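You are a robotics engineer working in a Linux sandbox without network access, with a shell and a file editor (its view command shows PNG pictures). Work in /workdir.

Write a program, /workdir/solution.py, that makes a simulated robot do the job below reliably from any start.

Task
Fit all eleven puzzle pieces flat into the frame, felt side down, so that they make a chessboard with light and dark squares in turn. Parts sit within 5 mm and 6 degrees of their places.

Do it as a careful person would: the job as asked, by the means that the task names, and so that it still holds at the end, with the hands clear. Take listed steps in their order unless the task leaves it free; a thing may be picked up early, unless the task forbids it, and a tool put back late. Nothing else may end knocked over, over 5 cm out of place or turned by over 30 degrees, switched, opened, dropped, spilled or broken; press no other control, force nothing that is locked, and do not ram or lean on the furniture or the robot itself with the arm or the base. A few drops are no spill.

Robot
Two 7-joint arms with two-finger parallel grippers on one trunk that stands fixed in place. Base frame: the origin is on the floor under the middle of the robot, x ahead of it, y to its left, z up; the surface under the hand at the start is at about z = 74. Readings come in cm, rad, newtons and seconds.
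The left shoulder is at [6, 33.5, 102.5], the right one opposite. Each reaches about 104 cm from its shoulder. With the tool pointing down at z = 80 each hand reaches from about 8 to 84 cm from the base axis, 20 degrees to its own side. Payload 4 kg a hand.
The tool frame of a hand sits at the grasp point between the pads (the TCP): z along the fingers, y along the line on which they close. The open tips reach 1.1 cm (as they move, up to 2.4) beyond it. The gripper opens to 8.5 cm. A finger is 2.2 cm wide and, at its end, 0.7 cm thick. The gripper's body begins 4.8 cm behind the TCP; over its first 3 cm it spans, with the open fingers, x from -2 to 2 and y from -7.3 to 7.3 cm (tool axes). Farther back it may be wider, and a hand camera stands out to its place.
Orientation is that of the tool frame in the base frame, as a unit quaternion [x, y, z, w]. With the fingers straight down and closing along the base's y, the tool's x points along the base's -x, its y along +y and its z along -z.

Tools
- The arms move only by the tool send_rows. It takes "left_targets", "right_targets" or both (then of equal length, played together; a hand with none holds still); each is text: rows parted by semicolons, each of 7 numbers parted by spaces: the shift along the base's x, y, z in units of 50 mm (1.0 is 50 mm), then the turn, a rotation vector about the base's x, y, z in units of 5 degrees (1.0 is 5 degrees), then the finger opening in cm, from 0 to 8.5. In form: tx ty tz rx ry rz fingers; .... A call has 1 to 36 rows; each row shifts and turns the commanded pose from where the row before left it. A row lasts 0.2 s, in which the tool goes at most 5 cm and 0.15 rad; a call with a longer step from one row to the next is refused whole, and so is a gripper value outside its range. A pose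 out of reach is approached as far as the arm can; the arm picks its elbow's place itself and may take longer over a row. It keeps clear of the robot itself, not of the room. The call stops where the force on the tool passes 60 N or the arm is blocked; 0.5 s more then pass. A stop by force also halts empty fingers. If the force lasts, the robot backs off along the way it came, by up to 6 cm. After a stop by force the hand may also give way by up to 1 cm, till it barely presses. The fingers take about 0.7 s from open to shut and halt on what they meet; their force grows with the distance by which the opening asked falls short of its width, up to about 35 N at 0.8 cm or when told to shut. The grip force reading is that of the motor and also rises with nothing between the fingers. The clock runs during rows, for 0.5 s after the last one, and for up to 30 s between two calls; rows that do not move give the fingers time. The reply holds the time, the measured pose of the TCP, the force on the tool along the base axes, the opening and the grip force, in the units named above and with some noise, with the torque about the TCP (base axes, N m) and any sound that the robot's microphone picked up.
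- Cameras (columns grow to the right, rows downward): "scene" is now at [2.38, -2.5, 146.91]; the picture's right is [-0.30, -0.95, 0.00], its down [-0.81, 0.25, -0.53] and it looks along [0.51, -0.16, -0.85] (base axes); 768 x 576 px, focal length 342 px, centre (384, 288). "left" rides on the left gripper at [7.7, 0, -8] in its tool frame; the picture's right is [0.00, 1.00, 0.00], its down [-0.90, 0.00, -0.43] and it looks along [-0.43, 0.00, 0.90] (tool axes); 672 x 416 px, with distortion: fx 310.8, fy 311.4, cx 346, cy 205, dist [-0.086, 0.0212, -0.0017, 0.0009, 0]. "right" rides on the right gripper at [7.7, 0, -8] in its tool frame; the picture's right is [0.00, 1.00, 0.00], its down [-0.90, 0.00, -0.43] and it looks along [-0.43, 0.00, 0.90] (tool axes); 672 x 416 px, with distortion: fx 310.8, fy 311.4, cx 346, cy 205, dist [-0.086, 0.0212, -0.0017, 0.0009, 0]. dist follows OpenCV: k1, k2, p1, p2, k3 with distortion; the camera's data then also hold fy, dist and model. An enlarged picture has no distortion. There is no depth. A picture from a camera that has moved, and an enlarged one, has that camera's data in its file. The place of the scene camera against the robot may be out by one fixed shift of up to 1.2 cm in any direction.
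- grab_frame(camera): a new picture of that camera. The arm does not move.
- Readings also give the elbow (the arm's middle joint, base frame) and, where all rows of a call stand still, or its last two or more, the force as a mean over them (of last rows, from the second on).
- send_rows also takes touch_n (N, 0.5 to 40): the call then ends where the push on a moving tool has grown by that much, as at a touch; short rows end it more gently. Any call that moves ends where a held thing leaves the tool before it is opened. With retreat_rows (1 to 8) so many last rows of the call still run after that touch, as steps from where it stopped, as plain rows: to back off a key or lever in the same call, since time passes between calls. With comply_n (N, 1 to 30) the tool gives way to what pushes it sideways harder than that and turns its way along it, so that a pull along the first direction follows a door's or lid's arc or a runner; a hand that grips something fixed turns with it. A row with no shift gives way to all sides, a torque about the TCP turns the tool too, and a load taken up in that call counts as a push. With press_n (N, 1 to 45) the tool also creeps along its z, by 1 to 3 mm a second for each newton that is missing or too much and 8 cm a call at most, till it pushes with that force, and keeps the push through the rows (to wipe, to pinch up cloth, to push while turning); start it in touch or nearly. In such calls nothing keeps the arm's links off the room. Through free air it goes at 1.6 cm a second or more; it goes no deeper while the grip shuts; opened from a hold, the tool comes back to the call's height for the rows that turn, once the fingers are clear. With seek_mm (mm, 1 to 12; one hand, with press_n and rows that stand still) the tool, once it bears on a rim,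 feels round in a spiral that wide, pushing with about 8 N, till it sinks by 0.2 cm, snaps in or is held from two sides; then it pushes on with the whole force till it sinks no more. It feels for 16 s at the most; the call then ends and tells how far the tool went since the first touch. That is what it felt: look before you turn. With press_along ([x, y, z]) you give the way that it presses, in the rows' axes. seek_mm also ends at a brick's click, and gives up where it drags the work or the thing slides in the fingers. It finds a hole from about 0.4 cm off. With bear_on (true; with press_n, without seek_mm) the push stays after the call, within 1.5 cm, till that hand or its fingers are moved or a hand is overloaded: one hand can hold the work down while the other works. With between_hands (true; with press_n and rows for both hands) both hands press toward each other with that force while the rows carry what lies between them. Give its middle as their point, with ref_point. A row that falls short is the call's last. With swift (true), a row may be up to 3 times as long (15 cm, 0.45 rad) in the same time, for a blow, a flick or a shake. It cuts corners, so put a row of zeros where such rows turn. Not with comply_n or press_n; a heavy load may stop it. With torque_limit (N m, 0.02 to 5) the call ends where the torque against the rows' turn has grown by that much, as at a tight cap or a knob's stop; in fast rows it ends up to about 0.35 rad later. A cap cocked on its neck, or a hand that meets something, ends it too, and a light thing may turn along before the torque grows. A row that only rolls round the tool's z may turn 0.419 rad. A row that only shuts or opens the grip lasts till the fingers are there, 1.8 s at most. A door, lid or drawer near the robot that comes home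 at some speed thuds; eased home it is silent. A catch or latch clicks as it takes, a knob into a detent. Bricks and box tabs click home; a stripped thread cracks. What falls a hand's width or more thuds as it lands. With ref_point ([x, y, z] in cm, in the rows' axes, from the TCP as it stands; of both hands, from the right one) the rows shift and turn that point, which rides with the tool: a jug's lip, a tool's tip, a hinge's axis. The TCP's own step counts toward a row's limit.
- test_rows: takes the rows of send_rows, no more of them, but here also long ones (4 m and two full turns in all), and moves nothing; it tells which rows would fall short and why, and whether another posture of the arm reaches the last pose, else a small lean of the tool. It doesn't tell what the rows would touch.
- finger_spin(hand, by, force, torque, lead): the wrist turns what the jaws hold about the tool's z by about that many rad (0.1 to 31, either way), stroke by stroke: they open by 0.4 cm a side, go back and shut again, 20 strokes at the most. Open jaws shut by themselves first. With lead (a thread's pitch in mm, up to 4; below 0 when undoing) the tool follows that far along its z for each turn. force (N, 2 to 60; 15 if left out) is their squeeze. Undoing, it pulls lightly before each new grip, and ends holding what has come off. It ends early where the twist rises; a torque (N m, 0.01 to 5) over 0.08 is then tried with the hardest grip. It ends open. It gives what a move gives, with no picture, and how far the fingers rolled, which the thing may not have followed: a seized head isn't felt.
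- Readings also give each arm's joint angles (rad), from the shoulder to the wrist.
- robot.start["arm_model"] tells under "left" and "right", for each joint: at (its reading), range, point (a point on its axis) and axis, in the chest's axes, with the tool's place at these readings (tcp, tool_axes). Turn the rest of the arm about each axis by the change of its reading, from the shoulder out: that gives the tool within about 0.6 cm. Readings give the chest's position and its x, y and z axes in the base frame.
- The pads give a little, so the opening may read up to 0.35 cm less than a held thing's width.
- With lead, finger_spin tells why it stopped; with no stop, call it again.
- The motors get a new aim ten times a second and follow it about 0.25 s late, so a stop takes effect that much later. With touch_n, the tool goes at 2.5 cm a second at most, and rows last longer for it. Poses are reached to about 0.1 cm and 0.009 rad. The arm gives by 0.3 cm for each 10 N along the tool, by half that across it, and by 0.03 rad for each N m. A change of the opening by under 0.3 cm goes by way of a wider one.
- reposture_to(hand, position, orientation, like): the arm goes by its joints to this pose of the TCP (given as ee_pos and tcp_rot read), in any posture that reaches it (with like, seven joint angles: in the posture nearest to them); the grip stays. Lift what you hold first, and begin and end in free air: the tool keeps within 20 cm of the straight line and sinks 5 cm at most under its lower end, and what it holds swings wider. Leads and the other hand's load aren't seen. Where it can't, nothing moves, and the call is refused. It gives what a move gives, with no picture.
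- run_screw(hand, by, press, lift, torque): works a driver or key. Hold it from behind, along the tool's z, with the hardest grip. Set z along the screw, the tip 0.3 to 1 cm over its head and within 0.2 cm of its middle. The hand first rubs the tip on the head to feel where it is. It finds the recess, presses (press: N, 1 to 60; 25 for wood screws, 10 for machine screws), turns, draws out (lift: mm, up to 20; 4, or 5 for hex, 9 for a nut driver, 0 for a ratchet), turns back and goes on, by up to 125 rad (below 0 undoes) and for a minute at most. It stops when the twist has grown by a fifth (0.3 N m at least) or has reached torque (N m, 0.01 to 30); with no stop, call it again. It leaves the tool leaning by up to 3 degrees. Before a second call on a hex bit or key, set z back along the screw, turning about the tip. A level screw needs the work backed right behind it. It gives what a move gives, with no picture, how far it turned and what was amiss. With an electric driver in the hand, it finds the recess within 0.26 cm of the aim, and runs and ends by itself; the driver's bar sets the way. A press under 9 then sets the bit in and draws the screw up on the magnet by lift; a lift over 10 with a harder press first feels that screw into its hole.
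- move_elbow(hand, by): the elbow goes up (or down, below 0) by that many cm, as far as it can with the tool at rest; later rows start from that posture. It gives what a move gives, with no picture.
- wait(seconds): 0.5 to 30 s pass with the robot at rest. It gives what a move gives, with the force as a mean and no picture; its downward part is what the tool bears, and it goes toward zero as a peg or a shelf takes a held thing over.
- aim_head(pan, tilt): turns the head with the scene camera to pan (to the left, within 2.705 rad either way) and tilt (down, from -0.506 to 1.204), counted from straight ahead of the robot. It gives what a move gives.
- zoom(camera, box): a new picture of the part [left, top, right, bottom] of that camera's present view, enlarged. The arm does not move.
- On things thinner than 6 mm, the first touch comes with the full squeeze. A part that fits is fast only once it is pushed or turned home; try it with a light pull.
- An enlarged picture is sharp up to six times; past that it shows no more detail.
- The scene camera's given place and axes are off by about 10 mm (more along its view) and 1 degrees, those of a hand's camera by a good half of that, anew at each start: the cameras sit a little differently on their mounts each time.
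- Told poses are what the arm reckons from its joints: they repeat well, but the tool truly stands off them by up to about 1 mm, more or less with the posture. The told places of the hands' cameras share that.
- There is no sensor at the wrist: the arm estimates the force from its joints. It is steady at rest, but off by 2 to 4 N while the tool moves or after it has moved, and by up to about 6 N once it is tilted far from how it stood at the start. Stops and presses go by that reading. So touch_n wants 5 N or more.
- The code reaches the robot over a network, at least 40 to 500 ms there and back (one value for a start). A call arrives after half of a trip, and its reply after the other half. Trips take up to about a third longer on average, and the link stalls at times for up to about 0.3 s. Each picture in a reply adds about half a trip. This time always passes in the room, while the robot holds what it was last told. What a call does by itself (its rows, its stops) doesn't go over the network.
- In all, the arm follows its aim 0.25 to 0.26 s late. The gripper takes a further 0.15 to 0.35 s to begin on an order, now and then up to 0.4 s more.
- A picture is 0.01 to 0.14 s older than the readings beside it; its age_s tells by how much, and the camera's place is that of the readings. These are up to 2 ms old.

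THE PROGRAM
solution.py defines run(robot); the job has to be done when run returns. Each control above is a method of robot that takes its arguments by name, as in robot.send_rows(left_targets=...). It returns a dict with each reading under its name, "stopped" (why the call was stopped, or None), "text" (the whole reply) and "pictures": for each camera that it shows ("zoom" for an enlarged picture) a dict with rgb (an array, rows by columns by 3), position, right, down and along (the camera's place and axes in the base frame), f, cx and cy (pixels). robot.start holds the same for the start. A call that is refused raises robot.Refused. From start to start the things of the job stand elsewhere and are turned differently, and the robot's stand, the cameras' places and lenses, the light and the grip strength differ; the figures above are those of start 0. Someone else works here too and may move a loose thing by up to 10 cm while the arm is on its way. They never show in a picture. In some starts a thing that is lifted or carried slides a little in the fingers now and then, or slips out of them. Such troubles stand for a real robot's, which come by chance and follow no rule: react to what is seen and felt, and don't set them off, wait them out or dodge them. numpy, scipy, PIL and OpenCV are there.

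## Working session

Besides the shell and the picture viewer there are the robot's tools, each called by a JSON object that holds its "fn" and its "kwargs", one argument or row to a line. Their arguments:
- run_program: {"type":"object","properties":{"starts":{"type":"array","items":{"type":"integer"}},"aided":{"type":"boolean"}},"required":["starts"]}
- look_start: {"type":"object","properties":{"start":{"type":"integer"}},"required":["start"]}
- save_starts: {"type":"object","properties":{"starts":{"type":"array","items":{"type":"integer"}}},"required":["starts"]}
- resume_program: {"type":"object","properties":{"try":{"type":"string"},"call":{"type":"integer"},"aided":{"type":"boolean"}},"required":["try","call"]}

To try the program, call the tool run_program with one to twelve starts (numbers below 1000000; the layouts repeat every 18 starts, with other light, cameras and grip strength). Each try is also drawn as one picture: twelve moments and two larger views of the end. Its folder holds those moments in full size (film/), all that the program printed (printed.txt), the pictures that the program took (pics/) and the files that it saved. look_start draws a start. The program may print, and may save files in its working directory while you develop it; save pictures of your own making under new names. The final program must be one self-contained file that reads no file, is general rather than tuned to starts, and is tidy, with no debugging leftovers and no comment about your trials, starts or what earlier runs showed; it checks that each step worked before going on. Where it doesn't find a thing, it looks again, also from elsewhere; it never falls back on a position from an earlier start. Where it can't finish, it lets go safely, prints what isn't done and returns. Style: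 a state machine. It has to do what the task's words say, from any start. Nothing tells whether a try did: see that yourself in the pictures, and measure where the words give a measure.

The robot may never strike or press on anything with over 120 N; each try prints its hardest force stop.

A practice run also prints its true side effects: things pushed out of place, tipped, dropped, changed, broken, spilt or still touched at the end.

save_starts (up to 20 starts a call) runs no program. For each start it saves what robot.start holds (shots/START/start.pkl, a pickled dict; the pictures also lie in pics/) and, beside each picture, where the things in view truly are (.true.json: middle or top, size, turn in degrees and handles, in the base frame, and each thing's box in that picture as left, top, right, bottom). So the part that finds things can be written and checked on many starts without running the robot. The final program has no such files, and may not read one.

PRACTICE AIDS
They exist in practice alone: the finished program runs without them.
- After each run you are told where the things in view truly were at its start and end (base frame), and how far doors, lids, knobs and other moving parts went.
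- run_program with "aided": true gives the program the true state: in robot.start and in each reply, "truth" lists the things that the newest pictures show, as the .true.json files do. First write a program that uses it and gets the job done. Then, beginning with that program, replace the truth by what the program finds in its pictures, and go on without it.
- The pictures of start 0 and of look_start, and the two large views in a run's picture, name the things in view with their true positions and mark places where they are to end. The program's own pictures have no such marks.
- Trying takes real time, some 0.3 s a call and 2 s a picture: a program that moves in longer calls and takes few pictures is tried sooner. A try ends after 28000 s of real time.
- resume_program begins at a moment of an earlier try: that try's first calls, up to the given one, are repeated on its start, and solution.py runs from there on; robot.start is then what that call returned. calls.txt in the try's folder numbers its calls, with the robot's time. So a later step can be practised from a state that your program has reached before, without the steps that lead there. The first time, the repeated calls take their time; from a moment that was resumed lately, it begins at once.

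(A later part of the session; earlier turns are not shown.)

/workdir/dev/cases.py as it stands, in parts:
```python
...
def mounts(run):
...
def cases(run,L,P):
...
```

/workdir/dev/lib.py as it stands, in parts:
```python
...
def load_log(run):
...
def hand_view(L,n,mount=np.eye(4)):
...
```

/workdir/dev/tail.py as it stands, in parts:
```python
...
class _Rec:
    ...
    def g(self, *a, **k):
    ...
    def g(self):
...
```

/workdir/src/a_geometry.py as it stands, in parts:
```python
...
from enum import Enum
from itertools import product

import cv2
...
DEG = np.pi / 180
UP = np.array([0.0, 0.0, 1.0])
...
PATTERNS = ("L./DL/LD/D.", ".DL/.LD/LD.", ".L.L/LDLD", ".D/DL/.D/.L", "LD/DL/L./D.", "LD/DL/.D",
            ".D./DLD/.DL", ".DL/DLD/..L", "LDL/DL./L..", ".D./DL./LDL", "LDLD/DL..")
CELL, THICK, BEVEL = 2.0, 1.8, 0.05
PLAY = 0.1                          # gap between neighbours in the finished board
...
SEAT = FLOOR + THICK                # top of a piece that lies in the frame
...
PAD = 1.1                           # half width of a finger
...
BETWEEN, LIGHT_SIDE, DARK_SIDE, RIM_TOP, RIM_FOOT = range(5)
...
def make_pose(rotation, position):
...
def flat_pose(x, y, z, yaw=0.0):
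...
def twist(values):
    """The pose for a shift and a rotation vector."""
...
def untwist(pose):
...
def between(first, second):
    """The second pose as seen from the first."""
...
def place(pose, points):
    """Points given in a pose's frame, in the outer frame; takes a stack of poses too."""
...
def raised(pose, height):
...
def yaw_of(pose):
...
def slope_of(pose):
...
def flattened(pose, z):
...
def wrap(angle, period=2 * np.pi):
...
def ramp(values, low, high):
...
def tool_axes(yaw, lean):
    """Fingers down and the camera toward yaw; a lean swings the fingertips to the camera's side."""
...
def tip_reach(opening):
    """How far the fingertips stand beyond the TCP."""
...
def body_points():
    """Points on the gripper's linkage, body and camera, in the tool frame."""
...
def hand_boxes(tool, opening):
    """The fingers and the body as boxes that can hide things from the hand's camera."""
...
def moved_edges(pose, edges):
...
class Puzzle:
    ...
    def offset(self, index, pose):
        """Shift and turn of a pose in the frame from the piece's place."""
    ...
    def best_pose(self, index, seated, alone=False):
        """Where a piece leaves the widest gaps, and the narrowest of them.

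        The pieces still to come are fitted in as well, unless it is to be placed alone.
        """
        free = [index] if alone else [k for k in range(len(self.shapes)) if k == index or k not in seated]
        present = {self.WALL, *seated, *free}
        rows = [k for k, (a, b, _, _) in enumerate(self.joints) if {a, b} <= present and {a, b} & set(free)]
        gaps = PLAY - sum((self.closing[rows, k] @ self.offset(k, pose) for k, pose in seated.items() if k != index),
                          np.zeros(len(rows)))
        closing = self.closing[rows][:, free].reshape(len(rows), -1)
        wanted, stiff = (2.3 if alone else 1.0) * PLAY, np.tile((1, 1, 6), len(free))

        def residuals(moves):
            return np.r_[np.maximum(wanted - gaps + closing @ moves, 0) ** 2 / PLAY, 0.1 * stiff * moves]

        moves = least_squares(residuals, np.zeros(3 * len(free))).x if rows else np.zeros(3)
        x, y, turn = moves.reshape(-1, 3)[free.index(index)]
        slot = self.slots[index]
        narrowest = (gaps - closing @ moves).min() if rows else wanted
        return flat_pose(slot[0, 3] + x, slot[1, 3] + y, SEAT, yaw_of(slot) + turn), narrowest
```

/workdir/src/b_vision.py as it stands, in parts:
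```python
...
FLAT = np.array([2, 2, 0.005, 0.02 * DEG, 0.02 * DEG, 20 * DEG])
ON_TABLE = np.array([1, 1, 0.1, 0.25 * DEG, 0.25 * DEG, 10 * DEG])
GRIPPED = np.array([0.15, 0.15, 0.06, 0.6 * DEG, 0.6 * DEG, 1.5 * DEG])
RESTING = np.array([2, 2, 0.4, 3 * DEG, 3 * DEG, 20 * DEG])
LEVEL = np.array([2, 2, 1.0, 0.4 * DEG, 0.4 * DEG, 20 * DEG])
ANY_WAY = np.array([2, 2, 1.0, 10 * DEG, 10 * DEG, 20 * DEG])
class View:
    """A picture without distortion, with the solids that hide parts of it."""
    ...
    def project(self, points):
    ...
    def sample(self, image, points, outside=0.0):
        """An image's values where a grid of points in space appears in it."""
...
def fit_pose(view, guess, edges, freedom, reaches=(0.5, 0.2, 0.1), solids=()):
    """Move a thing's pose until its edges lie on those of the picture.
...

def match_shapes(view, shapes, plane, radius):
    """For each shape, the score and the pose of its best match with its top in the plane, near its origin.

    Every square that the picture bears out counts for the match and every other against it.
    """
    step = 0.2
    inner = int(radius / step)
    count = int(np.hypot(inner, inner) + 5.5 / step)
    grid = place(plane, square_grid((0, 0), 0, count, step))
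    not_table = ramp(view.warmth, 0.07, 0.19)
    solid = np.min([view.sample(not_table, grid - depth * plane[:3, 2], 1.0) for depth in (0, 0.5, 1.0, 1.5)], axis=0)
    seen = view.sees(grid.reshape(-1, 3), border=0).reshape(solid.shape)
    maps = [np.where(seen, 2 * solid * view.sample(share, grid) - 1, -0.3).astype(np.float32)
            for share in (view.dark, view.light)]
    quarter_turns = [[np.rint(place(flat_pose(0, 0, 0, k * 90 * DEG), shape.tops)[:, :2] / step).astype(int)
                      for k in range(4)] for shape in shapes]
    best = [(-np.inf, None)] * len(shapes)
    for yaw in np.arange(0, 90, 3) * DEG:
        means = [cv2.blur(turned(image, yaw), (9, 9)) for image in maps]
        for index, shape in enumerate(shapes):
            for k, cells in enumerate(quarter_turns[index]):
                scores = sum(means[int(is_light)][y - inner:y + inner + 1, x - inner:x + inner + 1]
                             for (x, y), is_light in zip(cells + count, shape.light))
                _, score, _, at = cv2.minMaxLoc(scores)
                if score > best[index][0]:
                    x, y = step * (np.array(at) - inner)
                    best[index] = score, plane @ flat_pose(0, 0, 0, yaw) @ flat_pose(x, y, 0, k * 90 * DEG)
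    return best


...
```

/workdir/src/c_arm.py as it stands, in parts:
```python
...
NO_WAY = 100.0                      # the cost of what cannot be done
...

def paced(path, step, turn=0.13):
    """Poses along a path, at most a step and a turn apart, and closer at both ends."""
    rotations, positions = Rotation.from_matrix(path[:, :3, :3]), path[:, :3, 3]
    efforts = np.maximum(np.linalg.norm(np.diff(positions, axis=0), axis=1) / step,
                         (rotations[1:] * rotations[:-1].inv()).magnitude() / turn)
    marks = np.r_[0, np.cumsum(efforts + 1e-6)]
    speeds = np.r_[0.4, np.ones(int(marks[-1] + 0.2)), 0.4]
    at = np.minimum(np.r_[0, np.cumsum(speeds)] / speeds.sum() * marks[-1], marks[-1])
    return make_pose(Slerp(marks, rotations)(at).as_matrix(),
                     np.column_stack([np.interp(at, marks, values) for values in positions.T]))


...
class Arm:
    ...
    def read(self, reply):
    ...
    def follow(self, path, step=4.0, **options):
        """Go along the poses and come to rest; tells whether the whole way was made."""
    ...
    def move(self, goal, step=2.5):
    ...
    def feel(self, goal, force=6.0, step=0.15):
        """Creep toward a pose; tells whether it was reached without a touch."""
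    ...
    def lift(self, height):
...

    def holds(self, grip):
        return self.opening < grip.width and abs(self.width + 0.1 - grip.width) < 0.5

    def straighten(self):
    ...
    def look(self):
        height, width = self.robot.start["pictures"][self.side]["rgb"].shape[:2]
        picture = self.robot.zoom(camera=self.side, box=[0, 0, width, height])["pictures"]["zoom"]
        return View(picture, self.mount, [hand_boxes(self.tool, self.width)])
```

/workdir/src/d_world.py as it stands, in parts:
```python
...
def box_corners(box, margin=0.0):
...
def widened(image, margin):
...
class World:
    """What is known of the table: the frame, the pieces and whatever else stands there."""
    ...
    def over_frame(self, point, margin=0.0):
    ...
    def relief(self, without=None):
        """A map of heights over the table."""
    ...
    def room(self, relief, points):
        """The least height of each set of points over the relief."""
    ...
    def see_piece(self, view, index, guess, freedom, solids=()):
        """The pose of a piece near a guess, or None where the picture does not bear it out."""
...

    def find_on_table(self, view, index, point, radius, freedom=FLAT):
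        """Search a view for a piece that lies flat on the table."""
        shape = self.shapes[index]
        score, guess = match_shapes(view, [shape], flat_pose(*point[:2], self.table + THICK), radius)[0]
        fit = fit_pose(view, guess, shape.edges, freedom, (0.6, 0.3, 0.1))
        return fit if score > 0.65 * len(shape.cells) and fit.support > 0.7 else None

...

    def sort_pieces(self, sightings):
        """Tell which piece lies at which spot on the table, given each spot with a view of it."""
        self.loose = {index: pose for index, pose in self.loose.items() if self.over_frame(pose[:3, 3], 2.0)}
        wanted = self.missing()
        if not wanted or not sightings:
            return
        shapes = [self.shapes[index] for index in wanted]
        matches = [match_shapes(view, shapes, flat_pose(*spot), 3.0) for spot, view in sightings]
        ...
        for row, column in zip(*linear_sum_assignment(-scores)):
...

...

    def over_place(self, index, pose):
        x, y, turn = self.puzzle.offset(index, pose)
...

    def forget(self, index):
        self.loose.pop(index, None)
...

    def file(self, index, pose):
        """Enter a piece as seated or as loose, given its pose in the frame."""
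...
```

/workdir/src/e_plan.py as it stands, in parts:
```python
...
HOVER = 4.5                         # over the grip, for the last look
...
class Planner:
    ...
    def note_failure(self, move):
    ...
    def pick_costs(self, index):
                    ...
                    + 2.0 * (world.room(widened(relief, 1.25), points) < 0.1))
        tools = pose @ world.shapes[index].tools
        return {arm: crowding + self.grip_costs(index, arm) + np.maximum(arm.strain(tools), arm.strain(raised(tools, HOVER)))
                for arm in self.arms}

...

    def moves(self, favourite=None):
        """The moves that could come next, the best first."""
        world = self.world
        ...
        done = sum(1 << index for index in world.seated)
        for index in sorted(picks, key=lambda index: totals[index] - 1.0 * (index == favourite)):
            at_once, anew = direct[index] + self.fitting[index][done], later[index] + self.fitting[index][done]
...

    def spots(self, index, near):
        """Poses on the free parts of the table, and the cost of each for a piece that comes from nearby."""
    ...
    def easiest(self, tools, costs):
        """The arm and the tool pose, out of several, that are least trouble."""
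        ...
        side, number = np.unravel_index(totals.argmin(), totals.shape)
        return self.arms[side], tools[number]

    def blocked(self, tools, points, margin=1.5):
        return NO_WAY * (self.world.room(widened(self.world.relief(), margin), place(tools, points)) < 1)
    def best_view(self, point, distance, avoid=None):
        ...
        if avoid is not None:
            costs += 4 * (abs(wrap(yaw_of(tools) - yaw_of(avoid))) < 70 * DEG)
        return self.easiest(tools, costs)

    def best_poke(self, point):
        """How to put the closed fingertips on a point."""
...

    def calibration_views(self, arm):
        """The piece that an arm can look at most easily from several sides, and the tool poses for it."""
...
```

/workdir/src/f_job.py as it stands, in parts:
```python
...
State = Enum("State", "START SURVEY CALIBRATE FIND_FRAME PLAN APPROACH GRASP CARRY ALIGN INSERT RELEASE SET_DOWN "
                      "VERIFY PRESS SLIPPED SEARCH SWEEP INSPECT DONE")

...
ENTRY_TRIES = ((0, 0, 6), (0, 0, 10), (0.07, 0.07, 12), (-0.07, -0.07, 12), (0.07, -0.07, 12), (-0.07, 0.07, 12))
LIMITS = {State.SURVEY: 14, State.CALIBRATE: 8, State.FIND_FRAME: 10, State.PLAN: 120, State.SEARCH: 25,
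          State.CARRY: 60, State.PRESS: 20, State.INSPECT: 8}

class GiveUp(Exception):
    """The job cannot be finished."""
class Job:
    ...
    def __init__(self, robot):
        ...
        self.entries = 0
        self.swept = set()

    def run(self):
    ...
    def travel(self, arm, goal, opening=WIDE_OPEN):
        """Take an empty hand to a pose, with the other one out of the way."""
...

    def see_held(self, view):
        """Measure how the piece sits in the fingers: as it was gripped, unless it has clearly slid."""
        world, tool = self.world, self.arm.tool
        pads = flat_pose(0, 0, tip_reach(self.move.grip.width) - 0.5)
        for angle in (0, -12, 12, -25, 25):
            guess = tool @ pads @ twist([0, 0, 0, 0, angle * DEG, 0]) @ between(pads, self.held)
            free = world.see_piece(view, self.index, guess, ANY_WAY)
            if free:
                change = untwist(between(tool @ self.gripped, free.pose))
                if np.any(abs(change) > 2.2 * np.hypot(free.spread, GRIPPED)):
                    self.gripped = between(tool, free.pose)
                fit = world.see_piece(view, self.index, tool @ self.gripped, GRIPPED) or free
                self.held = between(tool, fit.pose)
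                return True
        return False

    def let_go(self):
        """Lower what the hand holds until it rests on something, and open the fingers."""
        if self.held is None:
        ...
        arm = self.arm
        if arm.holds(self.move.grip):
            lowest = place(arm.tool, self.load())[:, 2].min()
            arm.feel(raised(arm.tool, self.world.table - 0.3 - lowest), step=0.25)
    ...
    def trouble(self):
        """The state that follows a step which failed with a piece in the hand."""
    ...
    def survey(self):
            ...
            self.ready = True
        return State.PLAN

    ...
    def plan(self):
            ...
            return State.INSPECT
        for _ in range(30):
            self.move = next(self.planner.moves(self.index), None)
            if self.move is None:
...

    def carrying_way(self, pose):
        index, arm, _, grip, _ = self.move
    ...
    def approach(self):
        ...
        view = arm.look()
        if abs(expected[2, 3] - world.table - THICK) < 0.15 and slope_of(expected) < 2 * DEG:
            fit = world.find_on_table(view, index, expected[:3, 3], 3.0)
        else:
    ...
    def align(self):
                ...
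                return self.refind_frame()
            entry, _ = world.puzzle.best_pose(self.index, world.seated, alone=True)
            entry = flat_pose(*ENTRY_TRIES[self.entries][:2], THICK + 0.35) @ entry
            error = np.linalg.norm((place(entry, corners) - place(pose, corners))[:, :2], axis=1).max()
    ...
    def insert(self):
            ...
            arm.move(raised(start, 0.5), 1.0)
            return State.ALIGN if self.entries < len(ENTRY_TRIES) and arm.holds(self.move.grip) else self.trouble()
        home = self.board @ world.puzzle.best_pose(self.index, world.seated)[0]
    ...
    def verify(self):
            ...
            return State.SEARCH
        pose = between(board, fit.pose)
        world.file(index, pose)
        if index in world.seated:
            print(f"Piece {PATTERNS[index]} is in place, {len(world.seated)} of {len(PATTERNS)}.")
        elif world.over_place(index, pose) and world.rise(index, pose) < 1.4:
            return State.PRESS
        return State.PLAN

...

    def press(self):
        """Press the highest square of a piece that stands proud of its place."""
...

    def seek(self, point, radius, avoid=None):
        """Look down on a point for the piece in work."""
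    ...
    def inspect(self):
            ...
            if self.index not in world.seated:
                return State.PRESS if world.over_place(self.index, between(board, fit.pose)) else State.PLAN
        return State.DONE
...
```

```bash
cd /workdir && cat > dev/t_held.py <<'E'
exec(open('/workdir/dev/lib.py').read()); exec(open('/workdir/dev/cases.py').read())
np.set_printoptions(precision=2,suppress=True,linewidth=200,sign='+',floatmode='fixed')
W=World(); P=W.puzzle
SL=np.array([0.5,0.12,0.5,0.7*DEG,10*DEG,1.2*DEG]); U=np.array([1,1,1,57.3,57.3,57.3])
for run in sys.argv[1:]:
    L=load_log(run); M,fr=mounts(run); print(run)
    for c in cases(run,L,P):
        if c['kind']!='both' or not (c['first'] or abs(c['old'][3:]).max()>2): continue
        v=hand_view(L,c['n'],M[c['side']]); g=c['grip']; sh=P.shapes[c['index']]
        v.solids=[hand_boxes(v.tool,g.width+0.6)]
        pads=flattened(g.tool@flat_pose(0,0,tip_reach(g.width)-0.5),-0.4)
        e=moved_edges(np.linalg.inv(pads),sh.light_edges); nom=v.tool@np.linalg.inv(g.tool)@pads
        st=fit_pose(v,nom,e,GRIPPED,(0.3,0.15,0.1))
        fs=[fit_pose(v,nom@twist([0,0,-d,0,a*DEG,0]),e,SL,(0.5,0.3,0.15,0.1)) for d,a in ((0,0),(0.6,0),(0.2,12),(0.2,-12),(0.3,25),(0.3,-25))]
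        sl=max(fs,key=lambda f:len(f.marks.points)*f.support)
        print(c['n'],c['index'],'l%+3.0f'%(g.lean/DEG),'st',len(st.marks.points),'%.2f'%st.support,untwist(between(nom,st.pose))*U,'sl',len(sl.marks.points),'%.2f'%sl.support,untwist(between(nom,sl.pose))*U,(sl.spread*U)[[0,2,4]])
    del L
E
python dev/t_held.py 007_start2 007_start0 007_start6 007_start9
```

```text
007_start2
79 0 l+31 st 52 0.87 [+0.06 +0.03 -0.03 +0.11 -0.26 +0.13] sl 52 0.87 [+0.06 +0.03 -0.03 +0.09 -0.50 +0.11] [+0.02 +0.08 +1.02]
104 1 l-18 st 14 0.28 [+0.14 -0.02 -0.03 -0.04 -0.02 +0.08] sl 46 0.92 [+0.12 +0.04 -0.43 +0.70 -3.02 -0.23] [+0.08 +0.05 +0.49]
127 1 l+25 st 46 0.92 [+0.05 -0.02 +0.04 +0.11 -0.00 +0.07] sl 46 0.92 [+0.05 -0.02 +0.06 +0.11 -0.22 +0.06] [+0.01 +0.04 +1.04]
151 10 l +0 st 50 1.00 [+0.05 +0.02 -0.03 +0.09 -0.07 +0.21] sl 50 1.00 [+0.01 +0.03 -0.09 +0.09 +0.33 +0.28] [+0.04 +0.05 +0.49]
179 7 l-18 st 49 0.98 [+0.12 -0.01 +0.03 +0.08 -0.01 -0.12] sl 49 0.98 [+0.15 -0.01 +0.05 +0.19 -0.06 -0.12] [+0.05 +0.03 +0.32]
211 9 l+18 st 50 1.00 [-0.07 -0.03 -0.05 -0.06 +0.23 -0.27] sl 50 1.00 [-0.11 -0.02 -0.13 +0.03 +1.03 -0.22] [+0.02 +0.06 +0.62]
258 3 l +0 st 35 1.00 [+0.01 +0.13 +0.00 -0.11 -0.02 +0.48] sl 35 1.00 [+0.01 +0.13 +0.00 -0.13 -0.03 +0.47] [+0.08 +0.08 +0.42]
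274 3 l +0 st 35 1.00 [+0.01 +0.13 -0.04 -0.04 -1.53 +0.44] sl 35 1.00 [+0.06 +0.14 +0.02 -0.09 -2.03 +0.45] [+0.08 +0.08 +0.41]
276 3 l +0 st 35 1.00 [-0.02 +0.13 -0.04 -0.03 -1.56 +0.51] sl 35 1.00 [+0.04 +0.13 +0.03 -0.08 -2.08 +0.51] [+0.08 +0.08 +0.42]
292 3 l +0 st 19 0.54 [-0.03 +0.12 +0.03 -0.14 -0.09 -0.90] sl 35 1.00 [+0.05 +0.15 +0.17 -0.27 -5.38 +0.56] [+0.09 +0.07 +0.37]
294 3 l +0 st 19 0.54 [-0.03 +0.09 +0.04 -0.14 -0.08 -0.85] sl 35 1.00 [+0.04 +0.11 +0.17 -0.27 -5.37 +0.59] [+0.09 +0.07 +0.37]
298 3 l +0 st 14 0.40 [-0.09 +0.13 +0.01 -0.06 -0.04 -0.22] sl 31 0.89 [+0.09 +0.14 +0.25 -0.30 -5.61 +0.54] [+0.12 +0.10 +0.48]
302 3 l +0 st 14 0.40 [-0.08 +0.14 +0.01 -0.06 -0.05 -0.22] sl 31 0.89 [+0.08 +0.14 +0.21 -0.34 -5.54 +0.60] [+0.12 +0.10 +0.48]
304 3 l +0 st 14 0.40 [-0.06 +0.14 +0.01 -0.04 -0.05 -0.25] sl 31 0.89 [+0.10 +0.14 +0.22 -0.29 -5.57 +0.57] [+0.12 +0.10 +0.49]
306 3 l +0 st 14 0.40 [-0.06 +0.16 +0.01 -0.03 -0.05 -0.18] sl 30 0.86 [+0.17 +0.17 +0.27 -0.26 -5.75 +0.48] [+0.21 +0.17 +0.80]
308 3 l +0 st 14 0.40 [-0.07 +0.14 +0.01 -0.05 -0.05 -0.20] sl 30 0.86 [+0.14 +0.15 +0.26 -0.27 -5.68 +0.49] [+0.21 +0.17 +0.81]
329 2 l+25 st 51 0.93 [-0.09 -0.00 +0.00 +0.02 -0.06 +0.28] sl 52 0.91 [-0.08 -0.01 +0.03 -0.02 -0.50 +0.22] [+0.01 +0.05 +0.77]
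368 8 l+18 st 57 0.88 [-0.09 -0.02 -0.08 +0.12 -0.29 +0.14] sl 58 0.89 [-0.14 -0.03 -0.20 -0.17 +0.20 +0.24] [+0.02 +0.04 +0.51]
393 5 l +0 st 36 0.95 [-0.14 -0.14 -0.02 +0.26 +0.00 -0.47] sl 38 1.00 [-0.24 -0.14 -0.12 +0.18 +1.01 -0.09] [+0.06 +0.06 +0.73]
400 5 l +0 st 34 0.89 [-0.14 -0.13 -0.01 +0.16 -0.00 -0.46] sl 39 1.00 [-0.25 -0.12 -0.10 +0.09 +1.55 -0.06] [+0.06 +0.06 +0.79]
404 5 l +0 st 30 0.79 [-0.11 -0.13 -0.01 +0.34 +0.04 -0.52] sl 30 0.77 [-0.23 -0.12 -0.13 +0.40 +1.11 -0.31] [+0.08 +0.08 +0.90]
409 5 l +0 st 31 0.82 [-0.10 -0.15 +0.01 +0.31 +0.12 -0.41] sl 31 0.82 [-0.22 -0.14 -0.10 +0.41 +1.02 -0.25] [+0.10 +0.10 +0.82]
411 5 l +0 st 29 0.76 [-0.15 -0.13 +0.03 +0.28 +0.14 -0.31] sl 29 0.76 [-0.19 -0.13 +0.00 +0.36 +0.71 -0.24] [+0.09 +0.09 +0.97]
416 5 l +0 st 33 0.87 [-0.12 -0.12 +0.01 +0.25 +0.20 -0.45] sl 34 0.87 [-0.17 -0.12 -0.04 +0.29 +0.74 -0.21] [+0.07 +0.07 +0.67]
418 5 l +0 st 28 0.74 [-0.09 -0.12 +0.00 +0.34 +0.05 -0.42] sl 29 0.74 [-0.22 -0.12 -0.11 +0.40 +1.11 -0.31] [+0.09 +0.09 +0.94]
423 5 l +0 st 33 0.87 [-0.11 -0.13 +0.00 +0.26 +0.16 -0.40] sl 33 0.87 [-0.20 -0.13 -0.08 +0.36 +0.91 -0.18] [+0.08 +0.08 +0.71]
425 5 l +0 st 30 0.79 [-0.12 -0.14 -0.02 +0.31 -0.02 -0.41] sl 30 0.79 [-0.26 -0.13 -0.15 +0.38 +1.13 -0.26] [+0.08 +0.08 +0.92]
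428 5 l +0 st 28 0.74 [-0.08 -0.13 -0.00 +0.31 +0.03 -0.41] sl 28 0.74 [-0.19 -0.13 -0.09 +0.37 +0.90 -0.28] [+0.11 +0.10 +1.02]
467 4 l +0 st 42 0.84 [+0.07 -0.08 -0.04 +0.29 +0.24 -0.27] sl 43 0.86 [+0.02 -0.07 -0.12 +0.36 +0.69 -0.13] [+0.04 +0.05 +0.47]
492 6 l+18 st 8 0.20 [-0.00 -0.13 -0.00 +0.01 -0.00 +0.17] sl 37 0.93 [+0.23 -0.09 -0.51 +0.22 +2.74 +0.27] [+0.04 +0.08 +0.99]
496 6 l+18 st 9 0.23 [+0.09 -0.09 -0.02 -0.06 -0.06 -0.03] sl 38 0.95 [+0.25 -0.04 -0.54 +0.31 +2.93 +0.31] [+0.04 +0.08 +1.00]
501 6 l+18 st 8 0.20 [+0.00 -0.12 -0.01 -0.03 -0.02 +0.12] sl 40 1.00 [+0.24 -0.08 -0.53 +0.32 +2.21 +0.31] [+0.04 +0.08 +0.98]
007_start0
79 0 l +0 st 43 0.96 [+0.28 -0.03 -0.00 +0.21 +0.25 +0.74] sl 43 0.96 [+0.29 -0.03 +0.01 +0.25 +0.37 +0.71] [+0.04 +0.05 +0.56]
105 8 l +0 st 65 0.93 [+0.05 -0.08 +0.00 +0.35 +0.39 +0.08] sl 65 0.93 [+0.05 -0.07 +0.01 +0.34 +0.71 +0.02] [+0.02 +0.03 +0.53]
133 10 l +0 st 48 0.87 [+0.04 -0.07 +0.03 +0.14 +0.13 +0.39] sl 47 0.85 [+0.08 -0.08 +0.08 +0.16 -0.29 +0.35] [+0.05 +0.06 +0.72]
165 7 l +0 st 50 1.00 [-0.10 -0.04 +0.02 +0.02 +0.29 +0.12] sl 50 1.00 [-0.10 -0.04 +0.02 +0.09 +0.43 +0.09] [+0.03 +0.04 +0.41]
197 4 l-18 st 53 0.96 [+0.06 -0.08 -0.02 +0.23 +0.16 -0.09] sl 54 0.98 [+0.05 -0.08 -0.03 +0.25 +0.21 -0.08] [+0.05 +0.03 +0.33]
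227 3 l +0 st 39 0.97 [+0.17 +0.01 +0.03 +0.06 +0.45 +0.07] sl 39 0.97 [+0.19 +0.01 +0.05 +0.08 +0.51 +0.07] [+0.05 +0.07 +0.66]
251 6 l +0 st 32 0.91 [-0.08 +0.08 +0.05 +0.05 +0.46 +0.26] sl 31 0.89 [+0.05 +0.08 +0.19 -0.25 +0.19 +0.57] [+0.09 +0.10 +0.86]
281 1 l +0 st 35 0.90 [+0.01 -0.08 -0.03 +0.24 +0.15 -0.36] sl 33 0.87 [-0.08 -0.08 -0.13 +0.25 +0.79 +0.07] [+0.07 +0.08 +0.61]
315 9 l+31 st 50 1.00 [+0.11 +0.07 -0.00 -0.14 +0.24 -0.04] sl 50 1.00 [+0.12 +0.07 -0.03 -0.09 +1.23 -0.14] [+0.01 +0.05 +1.05]
344 2 l+18 st 56 0.86 [-0.10 -0.01 +0.01 +0.11 -0.04 -0.30] sl 58 0.89 [-0.10 -0.01 +0.01 +0.14 -0.08 -0.31] [+0.03 +0.06 +0.47]
367 5 l +0 st 34 0.97 [+0.03 -0.04 -0.03 +0.11 +0.07 -0.25] sl 33 0.94 [-0.04 -0.05 -0.11 +0.06 +0.80 -0.10] [+0.06 +0.07 +0.96]
007_start6
73 0 l+10 st 38 0.76 [+0.27 +0.01 -0.09 +0.07 -0.47 +0.23] sl 48 0.96 [+0.08 +0.02 -0.42 +0.35 +1.76 +0.01] [+0.03 +0.06 +0.69]
101 1 l+10 st 45 0.90 [+0.16 +0.05 -0.10 +0.58 -0.06 -0.29] sl 50 1.00 [-0.03 +0.04 -0.39 -0.02 +2.11 +0.44] [+0.03 +0.05 +0.69]
151 3 l+31 st 40 1.00 [+0.02 +0.03 -0.01 -0.12 +0.01 -0.45] sl 40 1.00 [+0.02 +0.03 -0.04 -0.20 -0.70 -0.44] [+0.02 +0.12 +3.78]
155 3 l+31 st 12 0.30 [+0.05 -0.01 +0.01 +0.00 -0.01 -0.52] sl 33 1.00 [ -0.27  +0.18  -1.49  +0.19 +12.76  -2.97] [+0.02 +0.13 +2.95]
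174 3 l+25 st 10 0.33 [-0.00 +0.08 -0.02 +0.15 +0.08 +0.38] sl 30 1.00 [-0.41 +0.03 -0.20 +0.06 +3.94 -0.27] [+0.02 +0.16 +3.89]
202 2 l+10 st 52 0.87 [-0.01 +0.02 -0.06 +0.05 -0.19 -0.14] sl 52 0.87 [-0.03 +0.01 -0.10 -0.05 -0.09 -0.08] [+0.03 +0.04 +0.50]
226 7 l+31 st 55 1.00 [+0.14 -0.06 +0.00 +0.01 -0.14 -0.59] sl 55 1.00 [+0.15 -0.06 -0.02 +0.01 -1.40 -0.61] [+0.01 +0.05 +1.64]
256 4 l+31 st 41 1.00 [+0.04 +0.00 -0.02 +0.13 -0.07 -0.06] sl 41 1.00 [+0.02 +0.01 -0.12 +0.07 +0.81 +0.05] [+0.03 +0.10 +1.45]
281 10 l+25 st 55 1.00 [+0.02 -0.07 -0.02 +0.04 +0.26 +0.92] sl 55 1.00 [+0.02 -0.07 -0.01 +0.10 +0.85 +0.95] [+0.01 +0.05 +0.92]
309 8 l+18 st 47 0.94 [-0.02 -0.08 +0.02 +0.14 +0.37 -0.26] sl 47 0.94 [-0.03 -0.08 -0.02 +0.08 +0.93 -0.15] [+0.03 +0.07 +0.76]
352 9 l+25 st 44 0.98 [+0.03 -0.01 +0.05 -0.21 +0.01 -0.10] sl 44 0.98 [+0.05 -0.01 +0.09 -0.21 -0.36 -0.06] [+0.02 +0.05 +0.80]
381 6 l+31 st 23 0.57 [+0.16 +0.06 -0.03 +0.17 -0.14 -0.40] sl 37 0.93 [+0.04 +0.01 -0.44 -0.10 -1.67 -0.16] [+0.03 +0.10 +1.45]
403 5 l+25 st 29 0.83 [+0.05 -0.01 -0.05 -0.18 -0.15 +0.69] sl 35 1.00 [-0.05 +0.01 -0.27 +0.26 -2.77 +0.25] [+0.04 +0.09 +1.19]
408 5 l+25 st 30 0.86 [+0.01 +0.00 -0.05 -0.18 -0.16 +0.71] sl 35 1.00 [-0.07 +0.02 -0.23 +0.23 -2.66 +0.31] [+0.04 +0.09 +1.19]
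007_start9
101 0 l+25 st 55 1.00 [+0.14 -0.15 -0.00 +0.19 +0.27 +1.12] sl 55 1.00 [+0.14 -0.15 +0.03 +0.26 +2.36 +1.11] [+0.01 +0.05 +1.52]
129 10 l+10 st 46 0.92 [-0.01 -0.08 +0.01 +0.12 +0.15 -0.11] sl 46 0.92 [-0.01 -0.08 +0.01 +0.22 +0.29 -0.11] [+0.05 +0.07 +0.63]
157 7 l+25 st 50 1.00 [+0.04 +0.05 +0.03 -0.01 +0.31 +0.22] sl 50 1.00 [+0.04 +0.05 +0.04 +0.16 +0.59 +0.18] [+0.02 +0.05 +0.71]
185 4 l +0 st 54 0.98 [-0.07 +0.07 -0.02 -0.05 +0.22 -0.01] sl 54 0.98 [-0.09 +0.07 -0.05 -0.10 +0.45 +0.01] [+0.04 +0.04 +0.42]
209 3 l +0 st 35 1.00 [-0.01 -0.07 +0.03 -0.01 +0.56 +0.04] sl 35 1.00 [-0.00 -0.07 +0.04 -0.01 +0.76 +0.04] [+0.06 +0.08 +0.55]
237 2 l +0 st 59 0.98 [+0.16 -0.13 +0.00 +0.03 +0.34 -0.23] sl 59 0.98 [+0.17 -0.13 +0.01 +0.07 +0.36 -0.23] [+0.05 +0.06 +0.37]
265 5 l+10 st 31 0.89 [-0.02 -0.08 -0.02 +0.12 +0.09 -0.07] sl 29 0.88 [-0.06 -0.10 -0.14 -0.30 +2.63 -0.58] [+0.06 +0.10 +1.65]
297 1 l+31 st 49 0.89 [-0.01 -0.06 +0.05 +0.19 -0.22 -0.26] sl 50 0.91 [-0.01 -0.07 +0.05 +0.01 -1.02 -0.21] [+0.01 +0.06 +1.25]
322 9 l+18 st 43 0.78 [+0.14 -0.14 +0.01 -0.04 +0.31 -0.77] sl 43 0.78 [+0.15 -0.14 -0.01 -0.12 +0.64 -0.76] [+0.05 +0.10 +0.80]
346 8 l+25 st 58 0.97 [+0.04 -0.11 -0.01 -0.19 +0.37 -0.09] sl 58 0.97 [+0.01 -0.11 -0.09 -0.19 +1.09 +0.01] [+0.02 +0.06 +0.60]
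388 6 l+18 st 32 0.80 [-0.01 -0.06 -0.00 +0.29 +0.05 +0.07] sl 32 0.80 [-0.03 -0.06 -0.06 +0.36 +0.85 -0.05] [+0.05 +0.10 +1.52]
```

```bash
cd /workdir && cp -r src tmp/src_007 && python - <<'E'
def sub(p,pairs):
    s=open(p).read()
    for a,b in pairs:
        assert s.count(a)==1,(p,a,s.count(a))
        s=s.replace(a,b)
    open(p,'w').write(s)

sub('src/a_geometry.py',[
("from itertools import product\n","from itertools import permutations, product\n"),
("""        return flat_pose(slot[0, 3] + x, slot[1, 3] + y, SEAT, yaw_of(slot) + turn), narrowest
""","""        return flat_pose(slot[0, 3] + x, slot[1, 3] + y, SEAT, yaw_of(slot) + turn), narrowest

    def intruder(self, index, seated):
        \"\"\"The seated piece that reaches farthest into a piece's place.\"\"\"
        rows = [k for k, joint in enumerate(self.joints) if index in joint[:2]]
        return max(seated, key=lambda k: np.max(self.closing[rows, k] @ self.offset(k, seated[k])))
"""),
])

sub('src/b_vision.py',[
("""GRIPPED = np.array([0.15, 0.15, 0.06, 0.6 * DEG, 0.6 * DEG, 1.5 * DEG])
""","""GRIPPED = np.array([0.15, 0.15, 0.06, 0.6 * DEG, 0.6 * DEG, 1.5 * DEG])
SLIDING = np.array([0.5, 0.12, 0.5, 0.7 * DEG, 10 * DEG, 1.2 * DEG])    # between pads that close along y
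"""),
("""def match_shapes(view, shapes, plane, radius):""","""def match_shapes(view, shapes, plane, radius, explained=None):"""),
("""    Every square that the picture bears out counts for the match and every other against it.
""","""    Every square that the picture bears out counts for the match, unless known things explain it,
    and every other counts against it.
"""),
("""    maps = [np.where(seen, 2 * solid * view.sample(share, grid) - 1, -0.3).astype(np.float32)
""","""    taken = 0 if explained is None else view.sample(explained, grid)
    maps = [np.where(seen, 2 * solid * view.sample(share, grid) - 1 - taken, -0.3).astype(np.float32)
"""),
])

sub('src/c_arm.py',[
("""def paced(path, step, turn=0.13):
    \"\"\"Poses along a path, at most a step and a turn apart, and closer at both ends.\"\"\"
""","""def paced(path, step):
    \"\"\"Poses along a path, at most a step and a like turn apart, and closer at both ends.\"\"\"
"""),
(".magnitude() / turn)",".magnitude() / min(step / 4, 0.13))"),
("""    def holds(self, grip):
        return self.opening < grip.width and abs(self.width + 0.1 - grip.width) < 0.5
""","""    def squeezes(self):
        return self.width > self.opening + 0.35

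    def holds(self, grip):
        return self.squeezes() and abs(self.width + 0.1 - grip.width) < 0.5
"""),
("""        return View(picture, self.mount, [hand_boxes(self.tool, self.width)])""",
"""        # The edges of a held piece show right up to the pads.
        return View(picture, self.mount, [hand_boxes(self.tool, self.width + 0.6 * self.squeezes())])"""),
])

s=open('src/d_world.py').read()
a=s.index("    def find_on_table"); b=s.index("    def sort_pieces")
s=s[:a]+'''    def explained(self, view, without):
        """How well the other pieces, lying where they are known to, account for each pixel of a view."""
        cubes = [(place(pose, box_corners(box)), light) for index, pose in self.poses().items() if index != without
                 for box, light in zip(self.shapes[index].boxes, self.shapes[index].light)]
        colours = np.zeros(view.light.shape, np.uint8)
        for corners, light in sorted(cubes, key=lambda cube: -np.linalg.norm(cube[0].mean(0) - view.eye)):
            pixels = view.project(corners)
            if abs(pixels).max() < 3000:
                cv2.fillConvexPoly(colours, cv2.convexHull(pixels.astype(np.int32)), 1 + int(light))
        return ramp(np.choose(colours, (0, view.dark, view.light)), 0.5, 1)

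    def find_on_table(self, view, index, point, radius, freedom=FLAT):
        """Search a view for a piece that lies flat on the table."""
        shape, plane = self.shapes[index], flat_pose(*point[:2], self.table + THICK)
        score, guess = match_shapes(view, [shape], plane, radius, self.explained(view, index))[0]
        fit = fit_pose(view, guess, shape.edges, freedom, (0.6, 0.3, 0.1))
        return fit if score > 0.65 * len(shape.cells) and fit.support > 0.7 else None

    def find_anyhow(self, view, index, point, radius):
        """Search a view for a piece that may lie on other things or lean on them."""
        shape, explained = self.shapes[index], self.explained(view, index)
        flat = self.find_on_table(view, index, point, radius)
        if flat and self.room(widened(self.relief(index), 0.25), place(flat.pose, shape.corners)) > -0.3:
            return flat.pose
        level = flat_pose(*point[:2], self.table + SEAT + THICK / 2)
        middle = match_shapes(view, [shape], level, radius, explained)[0][1][:3, 3]
        down = (middle - view.eye) / (view.eye[2] - middle[2])
        fits = [flat]
        for depth, slope, way in [*product((-0.9, 0.9), [0], [0]), *product((-0.4, 0.7), (20, 38), range(0, 360, 45))]:
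            turn = slope * DEG * np.array([np.cos(way * DEG), np.sin(way * DEG), 0])
            guess = match_shapes(view, [shape], twist(np.r_[middle + depth * down, turn]), 3.0, explained)[0][1]
            fits.append(self.see_piece(view, index, guess, ANY_WAY))
        fits = [fit for fit in fits if fit and not self.overlaps(index, fit.pose)]
        if not fits:
            return None
        best = max(fits, key=lambda fit: (fit.support + 0.1 * (fit is flat)) * np.sum(fit.marks.kinds != DARK_SIDE))
        return best.pose

    def overlaps(self, index, pose):
        """Whether a pose would put a piece inside something else."""
        middles = place(pose, self.shapes[index].tops - THICK / 2 * UP)
        return self.room(self.relief(index) * (self.clutter == 0), middles) < 0

'''+s[b:]
a=s.index("    def over_place"); b=s.index("    def forget")
s=s[:a]+'''    def over_place(self, index, pose, reach=0.35, turn=4 * DEG):
        x, y, yaw = self.puzzle.offset(index, pose)
        return np.hypot(x, y) < reach and abs(yaw) < turn

    def nearly_home(self, index):
        """Whether a loose piece lies flat beside its place, or stands just proud of it."""
        pose = between(self.frame, self.loose[index])
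        rise = self.rise(index, pose)
        return rise < 0.45 and self.over_place(index, pose, 1.2, 15 * DEG) or rise < 1.4 and self.over_place(index, pose)

    def on_table(self, pose):
        return abs(pose[2, 3] - self.table - THICK) < 0.15 and slope_of(pose) < 2 * DEG

'''+s[b:]
open('src/d_world.py','w').write(s)

sub('src/e_plan.py',[
("""        tools = pose @ world.shapes[index].tools
        return {arm: crowding""","""        crowding += NO_WAY * (world.room(relief, place(pose, world.shapes[index].tops)) < -0.6)      # it lies under another
        tools = pose @ world.shapes[index].tools
        return {arm: crowding"""),
("""    def moves(self, favourite=None):
        \"\"\"The moves that could come next, the best first.\"\"\"""","""    def moves(self, among, favourite=None):
        \"\"\"The moves that could come next for some of the pieces, the best first.\"\"\""""),
("for index in sorted(picks, key=","for index in sorted(among, key="),
("""        \"\"\"The arm and the tool pose, out of several, that are least trouble.\"\"\"""","""        \"\"\"The arm and the number of the tool pose, out of several, that are least trouble.\"\"\""""),
("""        return self.arms[side], tools[number]

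    def blocked""","""        return self.arms[side], number

    def blocked"""),
("""< 70 * DEG)
        return self.easiest(tools, costs)
""","""< 70 * DEG)
        arm, number = self.easiest(tools, costs)
        return arm, tools[number]
"""),
])
s=open('src/e_plan.py').read()
a=s.index("    def best_poke"); b=s.index("    def calibration_views")
s=s[:a]+'''    def best_touch(self, index, pose):
        """The arm, tool pose and opening that put the corners of the fingertips on two high squares of a piece."""
        tops = place(pose, self.world.shapes[index].tops)
        tools, openings, costs = [], [], []
        for (first, second), lean in product(permutations(tops, 2), np.array([10, 20, 32]) * DEG):
            x, y, _ = second - first
            opening, top = np.hypot(x, y) - 0.7, max(first[2], second[2])
            if opening < 5.5:
                axes = tool_axes(np.arctan2(x, -y), lean)
                middle = np.r_[(first + second)[:2] / 2, top]
                tools.append(make_pose(axes, middle + axes @ (PAD, 0, -tip_reach(opening))))
                openings.append(opening)
                costs.append(2 * lean - 0.3 * opening - 3 * top + 0.5 * np.linalg.norm(middle - tops.mean(0)))
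        arm, number = self.easiest(np.array(tools), costs + self.blocked(np.array(tools), body_points()))
        return arm, tools[number], openings[number]

    def nudged(self, index, pose):
        """Where to draw a piece: toward its place if it lies in the frame, else toward open table."""
        world = self.world
        goal = world.frame @ self.puzzle.slots[index]
        if not world.over_frame(pose[:3, 3], -1.0):
            poses, costs = self.spots(index, pose)
            goal = flat_pose(*poses[costs.argmin(), :3, 3], yaw_of(pose)) if len(poses) else pose
        shift, turn = (goal[:3, 3] - pose[:3, 3]) * (1, 1, 0), wrap(yaw_of(goal) - yaw_of(pose))
        shift *= min(1, 2.0 / (np.linalg.norm(shift) + 1e-6))
        return flat_pose(*(pose[:3, 3] + shift), np.clip(turn, -20 * DEG, 20 * DEG)) @ flat_pose(*-pose[:3, 3]) @ pose

'''+s[b:]
open('src/e_plan.py','w').write(s)

s=open('src/f_job.py').read()
def cut(s,a,b,new):
    i=s.index(a); j=s.index(b,i); return s[:i]+new+s[j:]
s=s.replace('"VERIFY PRESS SLIPPED','"VERIFY NUDGE SLIPPED').replace("State.CARRY: 60, State.PRESS: 20,","State.CARRY: 60, State.NUDGE: 30,")
s=s.replace("""LIMITS = {""","""SLIDES = ((0, 0), (0.6, 0), (0.2, 12), (0.2, -12), (0.3, 25), (0.3, -25))      # drop and turn of a piece in the fingers
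TOO_TIGHT = -0.08                   # a gap this far below nothing will not take a piece
LIMITS = {""")
s=s.replace("""        self.swept = set()
""","""        self.swept, self.stuck, self.nudges = set(), set(), Counter()
""")
s=cut(s,"    def see_held","    def let_go",'''    def see_held(self, view):
        """Measure how the piece sits in the fingers: as it was gripped, unless a slide explains the picture better."""
        tool, grip = self.arm.tool, self.move.grip
        pads = flattened(grip.tool @ flat_pose(0, 0, tip_reach(grip.width) - 0.5), -0.4)
        edges = moved_edges(np.linalg.inv(pads), self.world.shapes[self.index].light_edges)
        steady = fit_pose(view, tool @ self.gripped @ pads, edges, GRIPPED, (0.3, 0.15, 0.1))
        slid = max((fit_pose(view, tool @ self.held @ pads @ twist([0, 0, -drop, 0, turn * DEG, 0]), edges, SLIDING,
                             (0.5, 0.3, 0.15, 0.1)) for drop, turn in SLIDES),
                   key=lambda fit: fit.support * len(fit.marks.points))
        fit = slid if slid.support > steady.support + 0.08 else steady
        if fit.support < 0.6 or len(fit.marks.points) < 15:
            return False
        self.held = between(tool, fit.pose @ np.linalg.inv(pads))
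        if fit is slid:
            self.gripped = self.held
        return True

''')
s=s.replace("""        if arm.holds(self.move.grip):
            lowest""","""        if arm.squeezes():
            lowest""")
s=cut(s,"        for _ in range(30):\n            self.move = next","    def carrying_way",'''        strays = [index for index, pose in world.loose.items() if not world.on_table(pose)]
        for index in strays:
            if world.nearly_home(index) and self.nudges[index] < 2:
                self.index = index
                return State.NUDGE
        for group in filter(None, (strays, list(world.loose))):
            if self.choose_move(group):
                return self.make_room()
            self.index = min(group, key=self.nudges.__getitem__)
            if self.nudges[self.index] < 6:
                return State.NUDGE
        raise GiveUp("no grip serves for the pieces that are left")

    def choose_move(self, among):
        """Take up the best move for which there is a way to carry the piece."""
        for _ in range(30):
            self.move = next(self.planner.moves(among, self.index), None)
            if self.move is None:
                break
            self.index = self.move.index
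            if self.carrying_way(self.world.loose[self.index]) is not None:
                return True
            self.planner.note_failure(self.move)
        return False

    def make_room(self):
        """Have a seated piece drawn back first if it stands in the way of the next one."""
        world = self.world
        _, gap = world.puzzle.best_pose(self.index, world.seated, alone=True)
        if world.seated and gap < (PLAY / 2 if self.index in self.stuck else TOO_TIGHT):
            intruder = world.puzzle.intruder(self.index, world.seated)
            if self.nudges[intruder] < 3:
                self.index = intruder
                return State.NUDGE
        return State.APPROACH

''')
s=s.replace("""        if abs(expected[2, 3] - world.table - THICK) < 0.15 and slope_of(expected) < 2 * DEG:
""","""        if world.on_table(expected):
""")
s=s.replace("""            entry, _ = world.puzzle.best_pose(self.index, world.seated, alone=True)
""","""            entry, gap = world.puzzle.best_pose(self.index, world.seated, alone=True)
            if self.entries >= (2 if gap < TOO_TIGHT else len(ENTRY_TRIES)):
                self.stuck.add(self.index)
                break
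""")
s=s.replace("""            return State.ALIGN if self.entries < len(ENTRY_TRIES) and arm.holds(self.move.grip) else self.trouble()""",
"""            return State.ALIGN if arm.holds(self.move.grip) else State.SLIPPED""")
s=s.replace("""        pose = between(board, fit.pose)
        world.file(index, pose)
        if index in world.seated:
            print(f"Piece {PATTERNS[index]} is in place, {len(world.seated)} of {len(PATTERNS)}.")
        elif world.over_place(index, pose) and world.rise(index, pose) < 1.4:
            return State.PRESS
        return State.PLAN""","""        world.file(index, between(board, fit.pose))
        if index in world.seated:
            print(f"Piece {PATTERNS[index]} is in place, {len(world.seated)} of {len(PATTERNS)}.")
        return State.PLAN""")
s=cut(s,"    def press(self)","    def seek(",'''    def nudge(self):
        """Bear down on a piece with both fingertips and draw it along, home or out of a tight spot."""
        world, index = self.world, self.index
        self.nudges[index] += 1
        pose = world.poses()[index]
        goal = self.planner.nudged(index, pose)
        arm, tool, opening = self.planner.best_touch(index, pose)
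        if not self.travel(arm, raised(tool, HOVER), opening):
            return State.PLAN
        self.last_seen = pose
        if arm.move(raised(tool, 0.6)) and not arm.feel(raised(tool, -1.0)):
            arm.follow([goal @ between(pose, arm.tool)], 0.1, press_n=10, press_along=[0, 0, -1])
            self.last_seen = goal
        arm.lift(HOVER)
        world.forget(index)
        return State.VERIFY

    def slipped(self):
        print(f"Piece {PATTERNS[self.index]} slipped in the fingers or out of them.")
        self.let_go()
        return State.SEARCH

''')
s=s.replace("""                return State.PRESS if world.over_place(self.index, between(board, fit.pose)) else State.PLAN""","""                return State.PLAN""")
open('src/f_job.py','w').write(s)
E
grep -n "PRESS\|best_poke\|moves(" src/*.py dev/*.py | grep -v sol_007; cat dev/t_plan.py
```

```text
src/e_plan.py:115:    def moves(self, among, favourite=None):
src/f_job.py:269:            self.move = next(self.planner.moves(among, self.index), None)
dev/t_plan.py:26:        for m in P.moves(idx):
exec(open('dev/lib.py').read())
class R: pass
starts=[int(a) for a in sys.argv[1:]] or range(18)
t=time.time(); W=World(); P=None
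for st in starts:
    r=R(); r.start=pickle.load(open(f'shots/{st}/start.pkl','rb'))
    arms=[Arm(r,'left'),Arm(r,'right')]
    if P is None: P=Planner(W,arms); print('init %.1f'%(time.time()-t))
    P.arms=arms; P.failures.clear()
    th=json.load(open(f'shots/{st}/pics/000_scene.true.json'))['things']
    fr=[x for x in th if x['name']=='puzzle frame'][0]; ps=[x for x in th if x['name']=='puzzle piece']
    W.frame=flat_pose(*fr['centre'][:2],74,fr['yaw']*DEG); W.seated={}
    W.loose={i:flat_pose(*x['centre'][:2],75.8,x['yaw']*DEG) for i,x in enumerate(ps)}
    try:
        L=pickle.load(open(f'runs/005_start{st}/log.pkl','rb')); v=View(L[0]['pic'])
        s,F=match_frame(v,(58,-8),74,45); an=[]
        for i in (0,3,5):
            g=match_shapes(v,[W.shapes[i]],flat_pose(*W.loose[i][:3,3]),4)[0][1]; an.append((fit_pose(v,g,W.shapes[i].edges,FLAT).pose,W.loose[i]))
        v=View(L[0]['pic'],solve_head_mount(v,an)); W.map_clutter(v)
        if st==8: W.clutter[:]=0
        cv2.imwrite(f'/tmp/relief{st}.png',(np.clip(W.relief()/8,0,1)*200+W.table_top*40).astype(np.uint8).T[::-1,::-1])
    except FileNotFoundError:
        g=square_grid(MAP_MIDDLE,74,MAP_COUNT,MAP_STEP); W.clutter[:]=0; W.table_top=(abs(g[...,0]-fr['centre'][0])<28)&(g[...,1]<40)
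    t=time.time(); P.choose_turn(); out=[]; idx=None
    while W.loose and len(out)<25:
        for m in P.moves(idx):
            pose=W.loose[m.index]; end=W.frame@W.puzzle.slots[m.index] if m.spot is None else m.spot
            pts=np.concatenate([hand_points(m.grip.width),place(np.linalg.inv(m.grip.tool),W.shapes[m.index].corners)])
            way=P.route(m.arm,flattened(pose,74+CARRY)@m.grip.tool,flattened(end,74+CARRY)@m.grip.tool,pts,m.index)
            if way is not None: break
            out.append('x'); P.note_failure(m)
        else: out.append('STUCK'); break
        idx=m.index
        if m.spot is None:
            out.append('%d%s%.0f/%.0f%s%s'%(m.index,m.arm.side[0],m.grip.width,m.grip.lean/DEG,'d' if m.grip.depth>1 else 's','v%.1f'%P.drop(m) if P.drop(m) else '')); W.file(m.index,W.puzzle.slots[m.index])
        else: out.append('[%d%s>%.0f,%.0f]'%(m.index,m.arm.side[0],*m.spot[:2,3])); W.loose[m.index]=m.spot
    print(st,'%.1fs'%(time.time()-t),' '.join(out))
```

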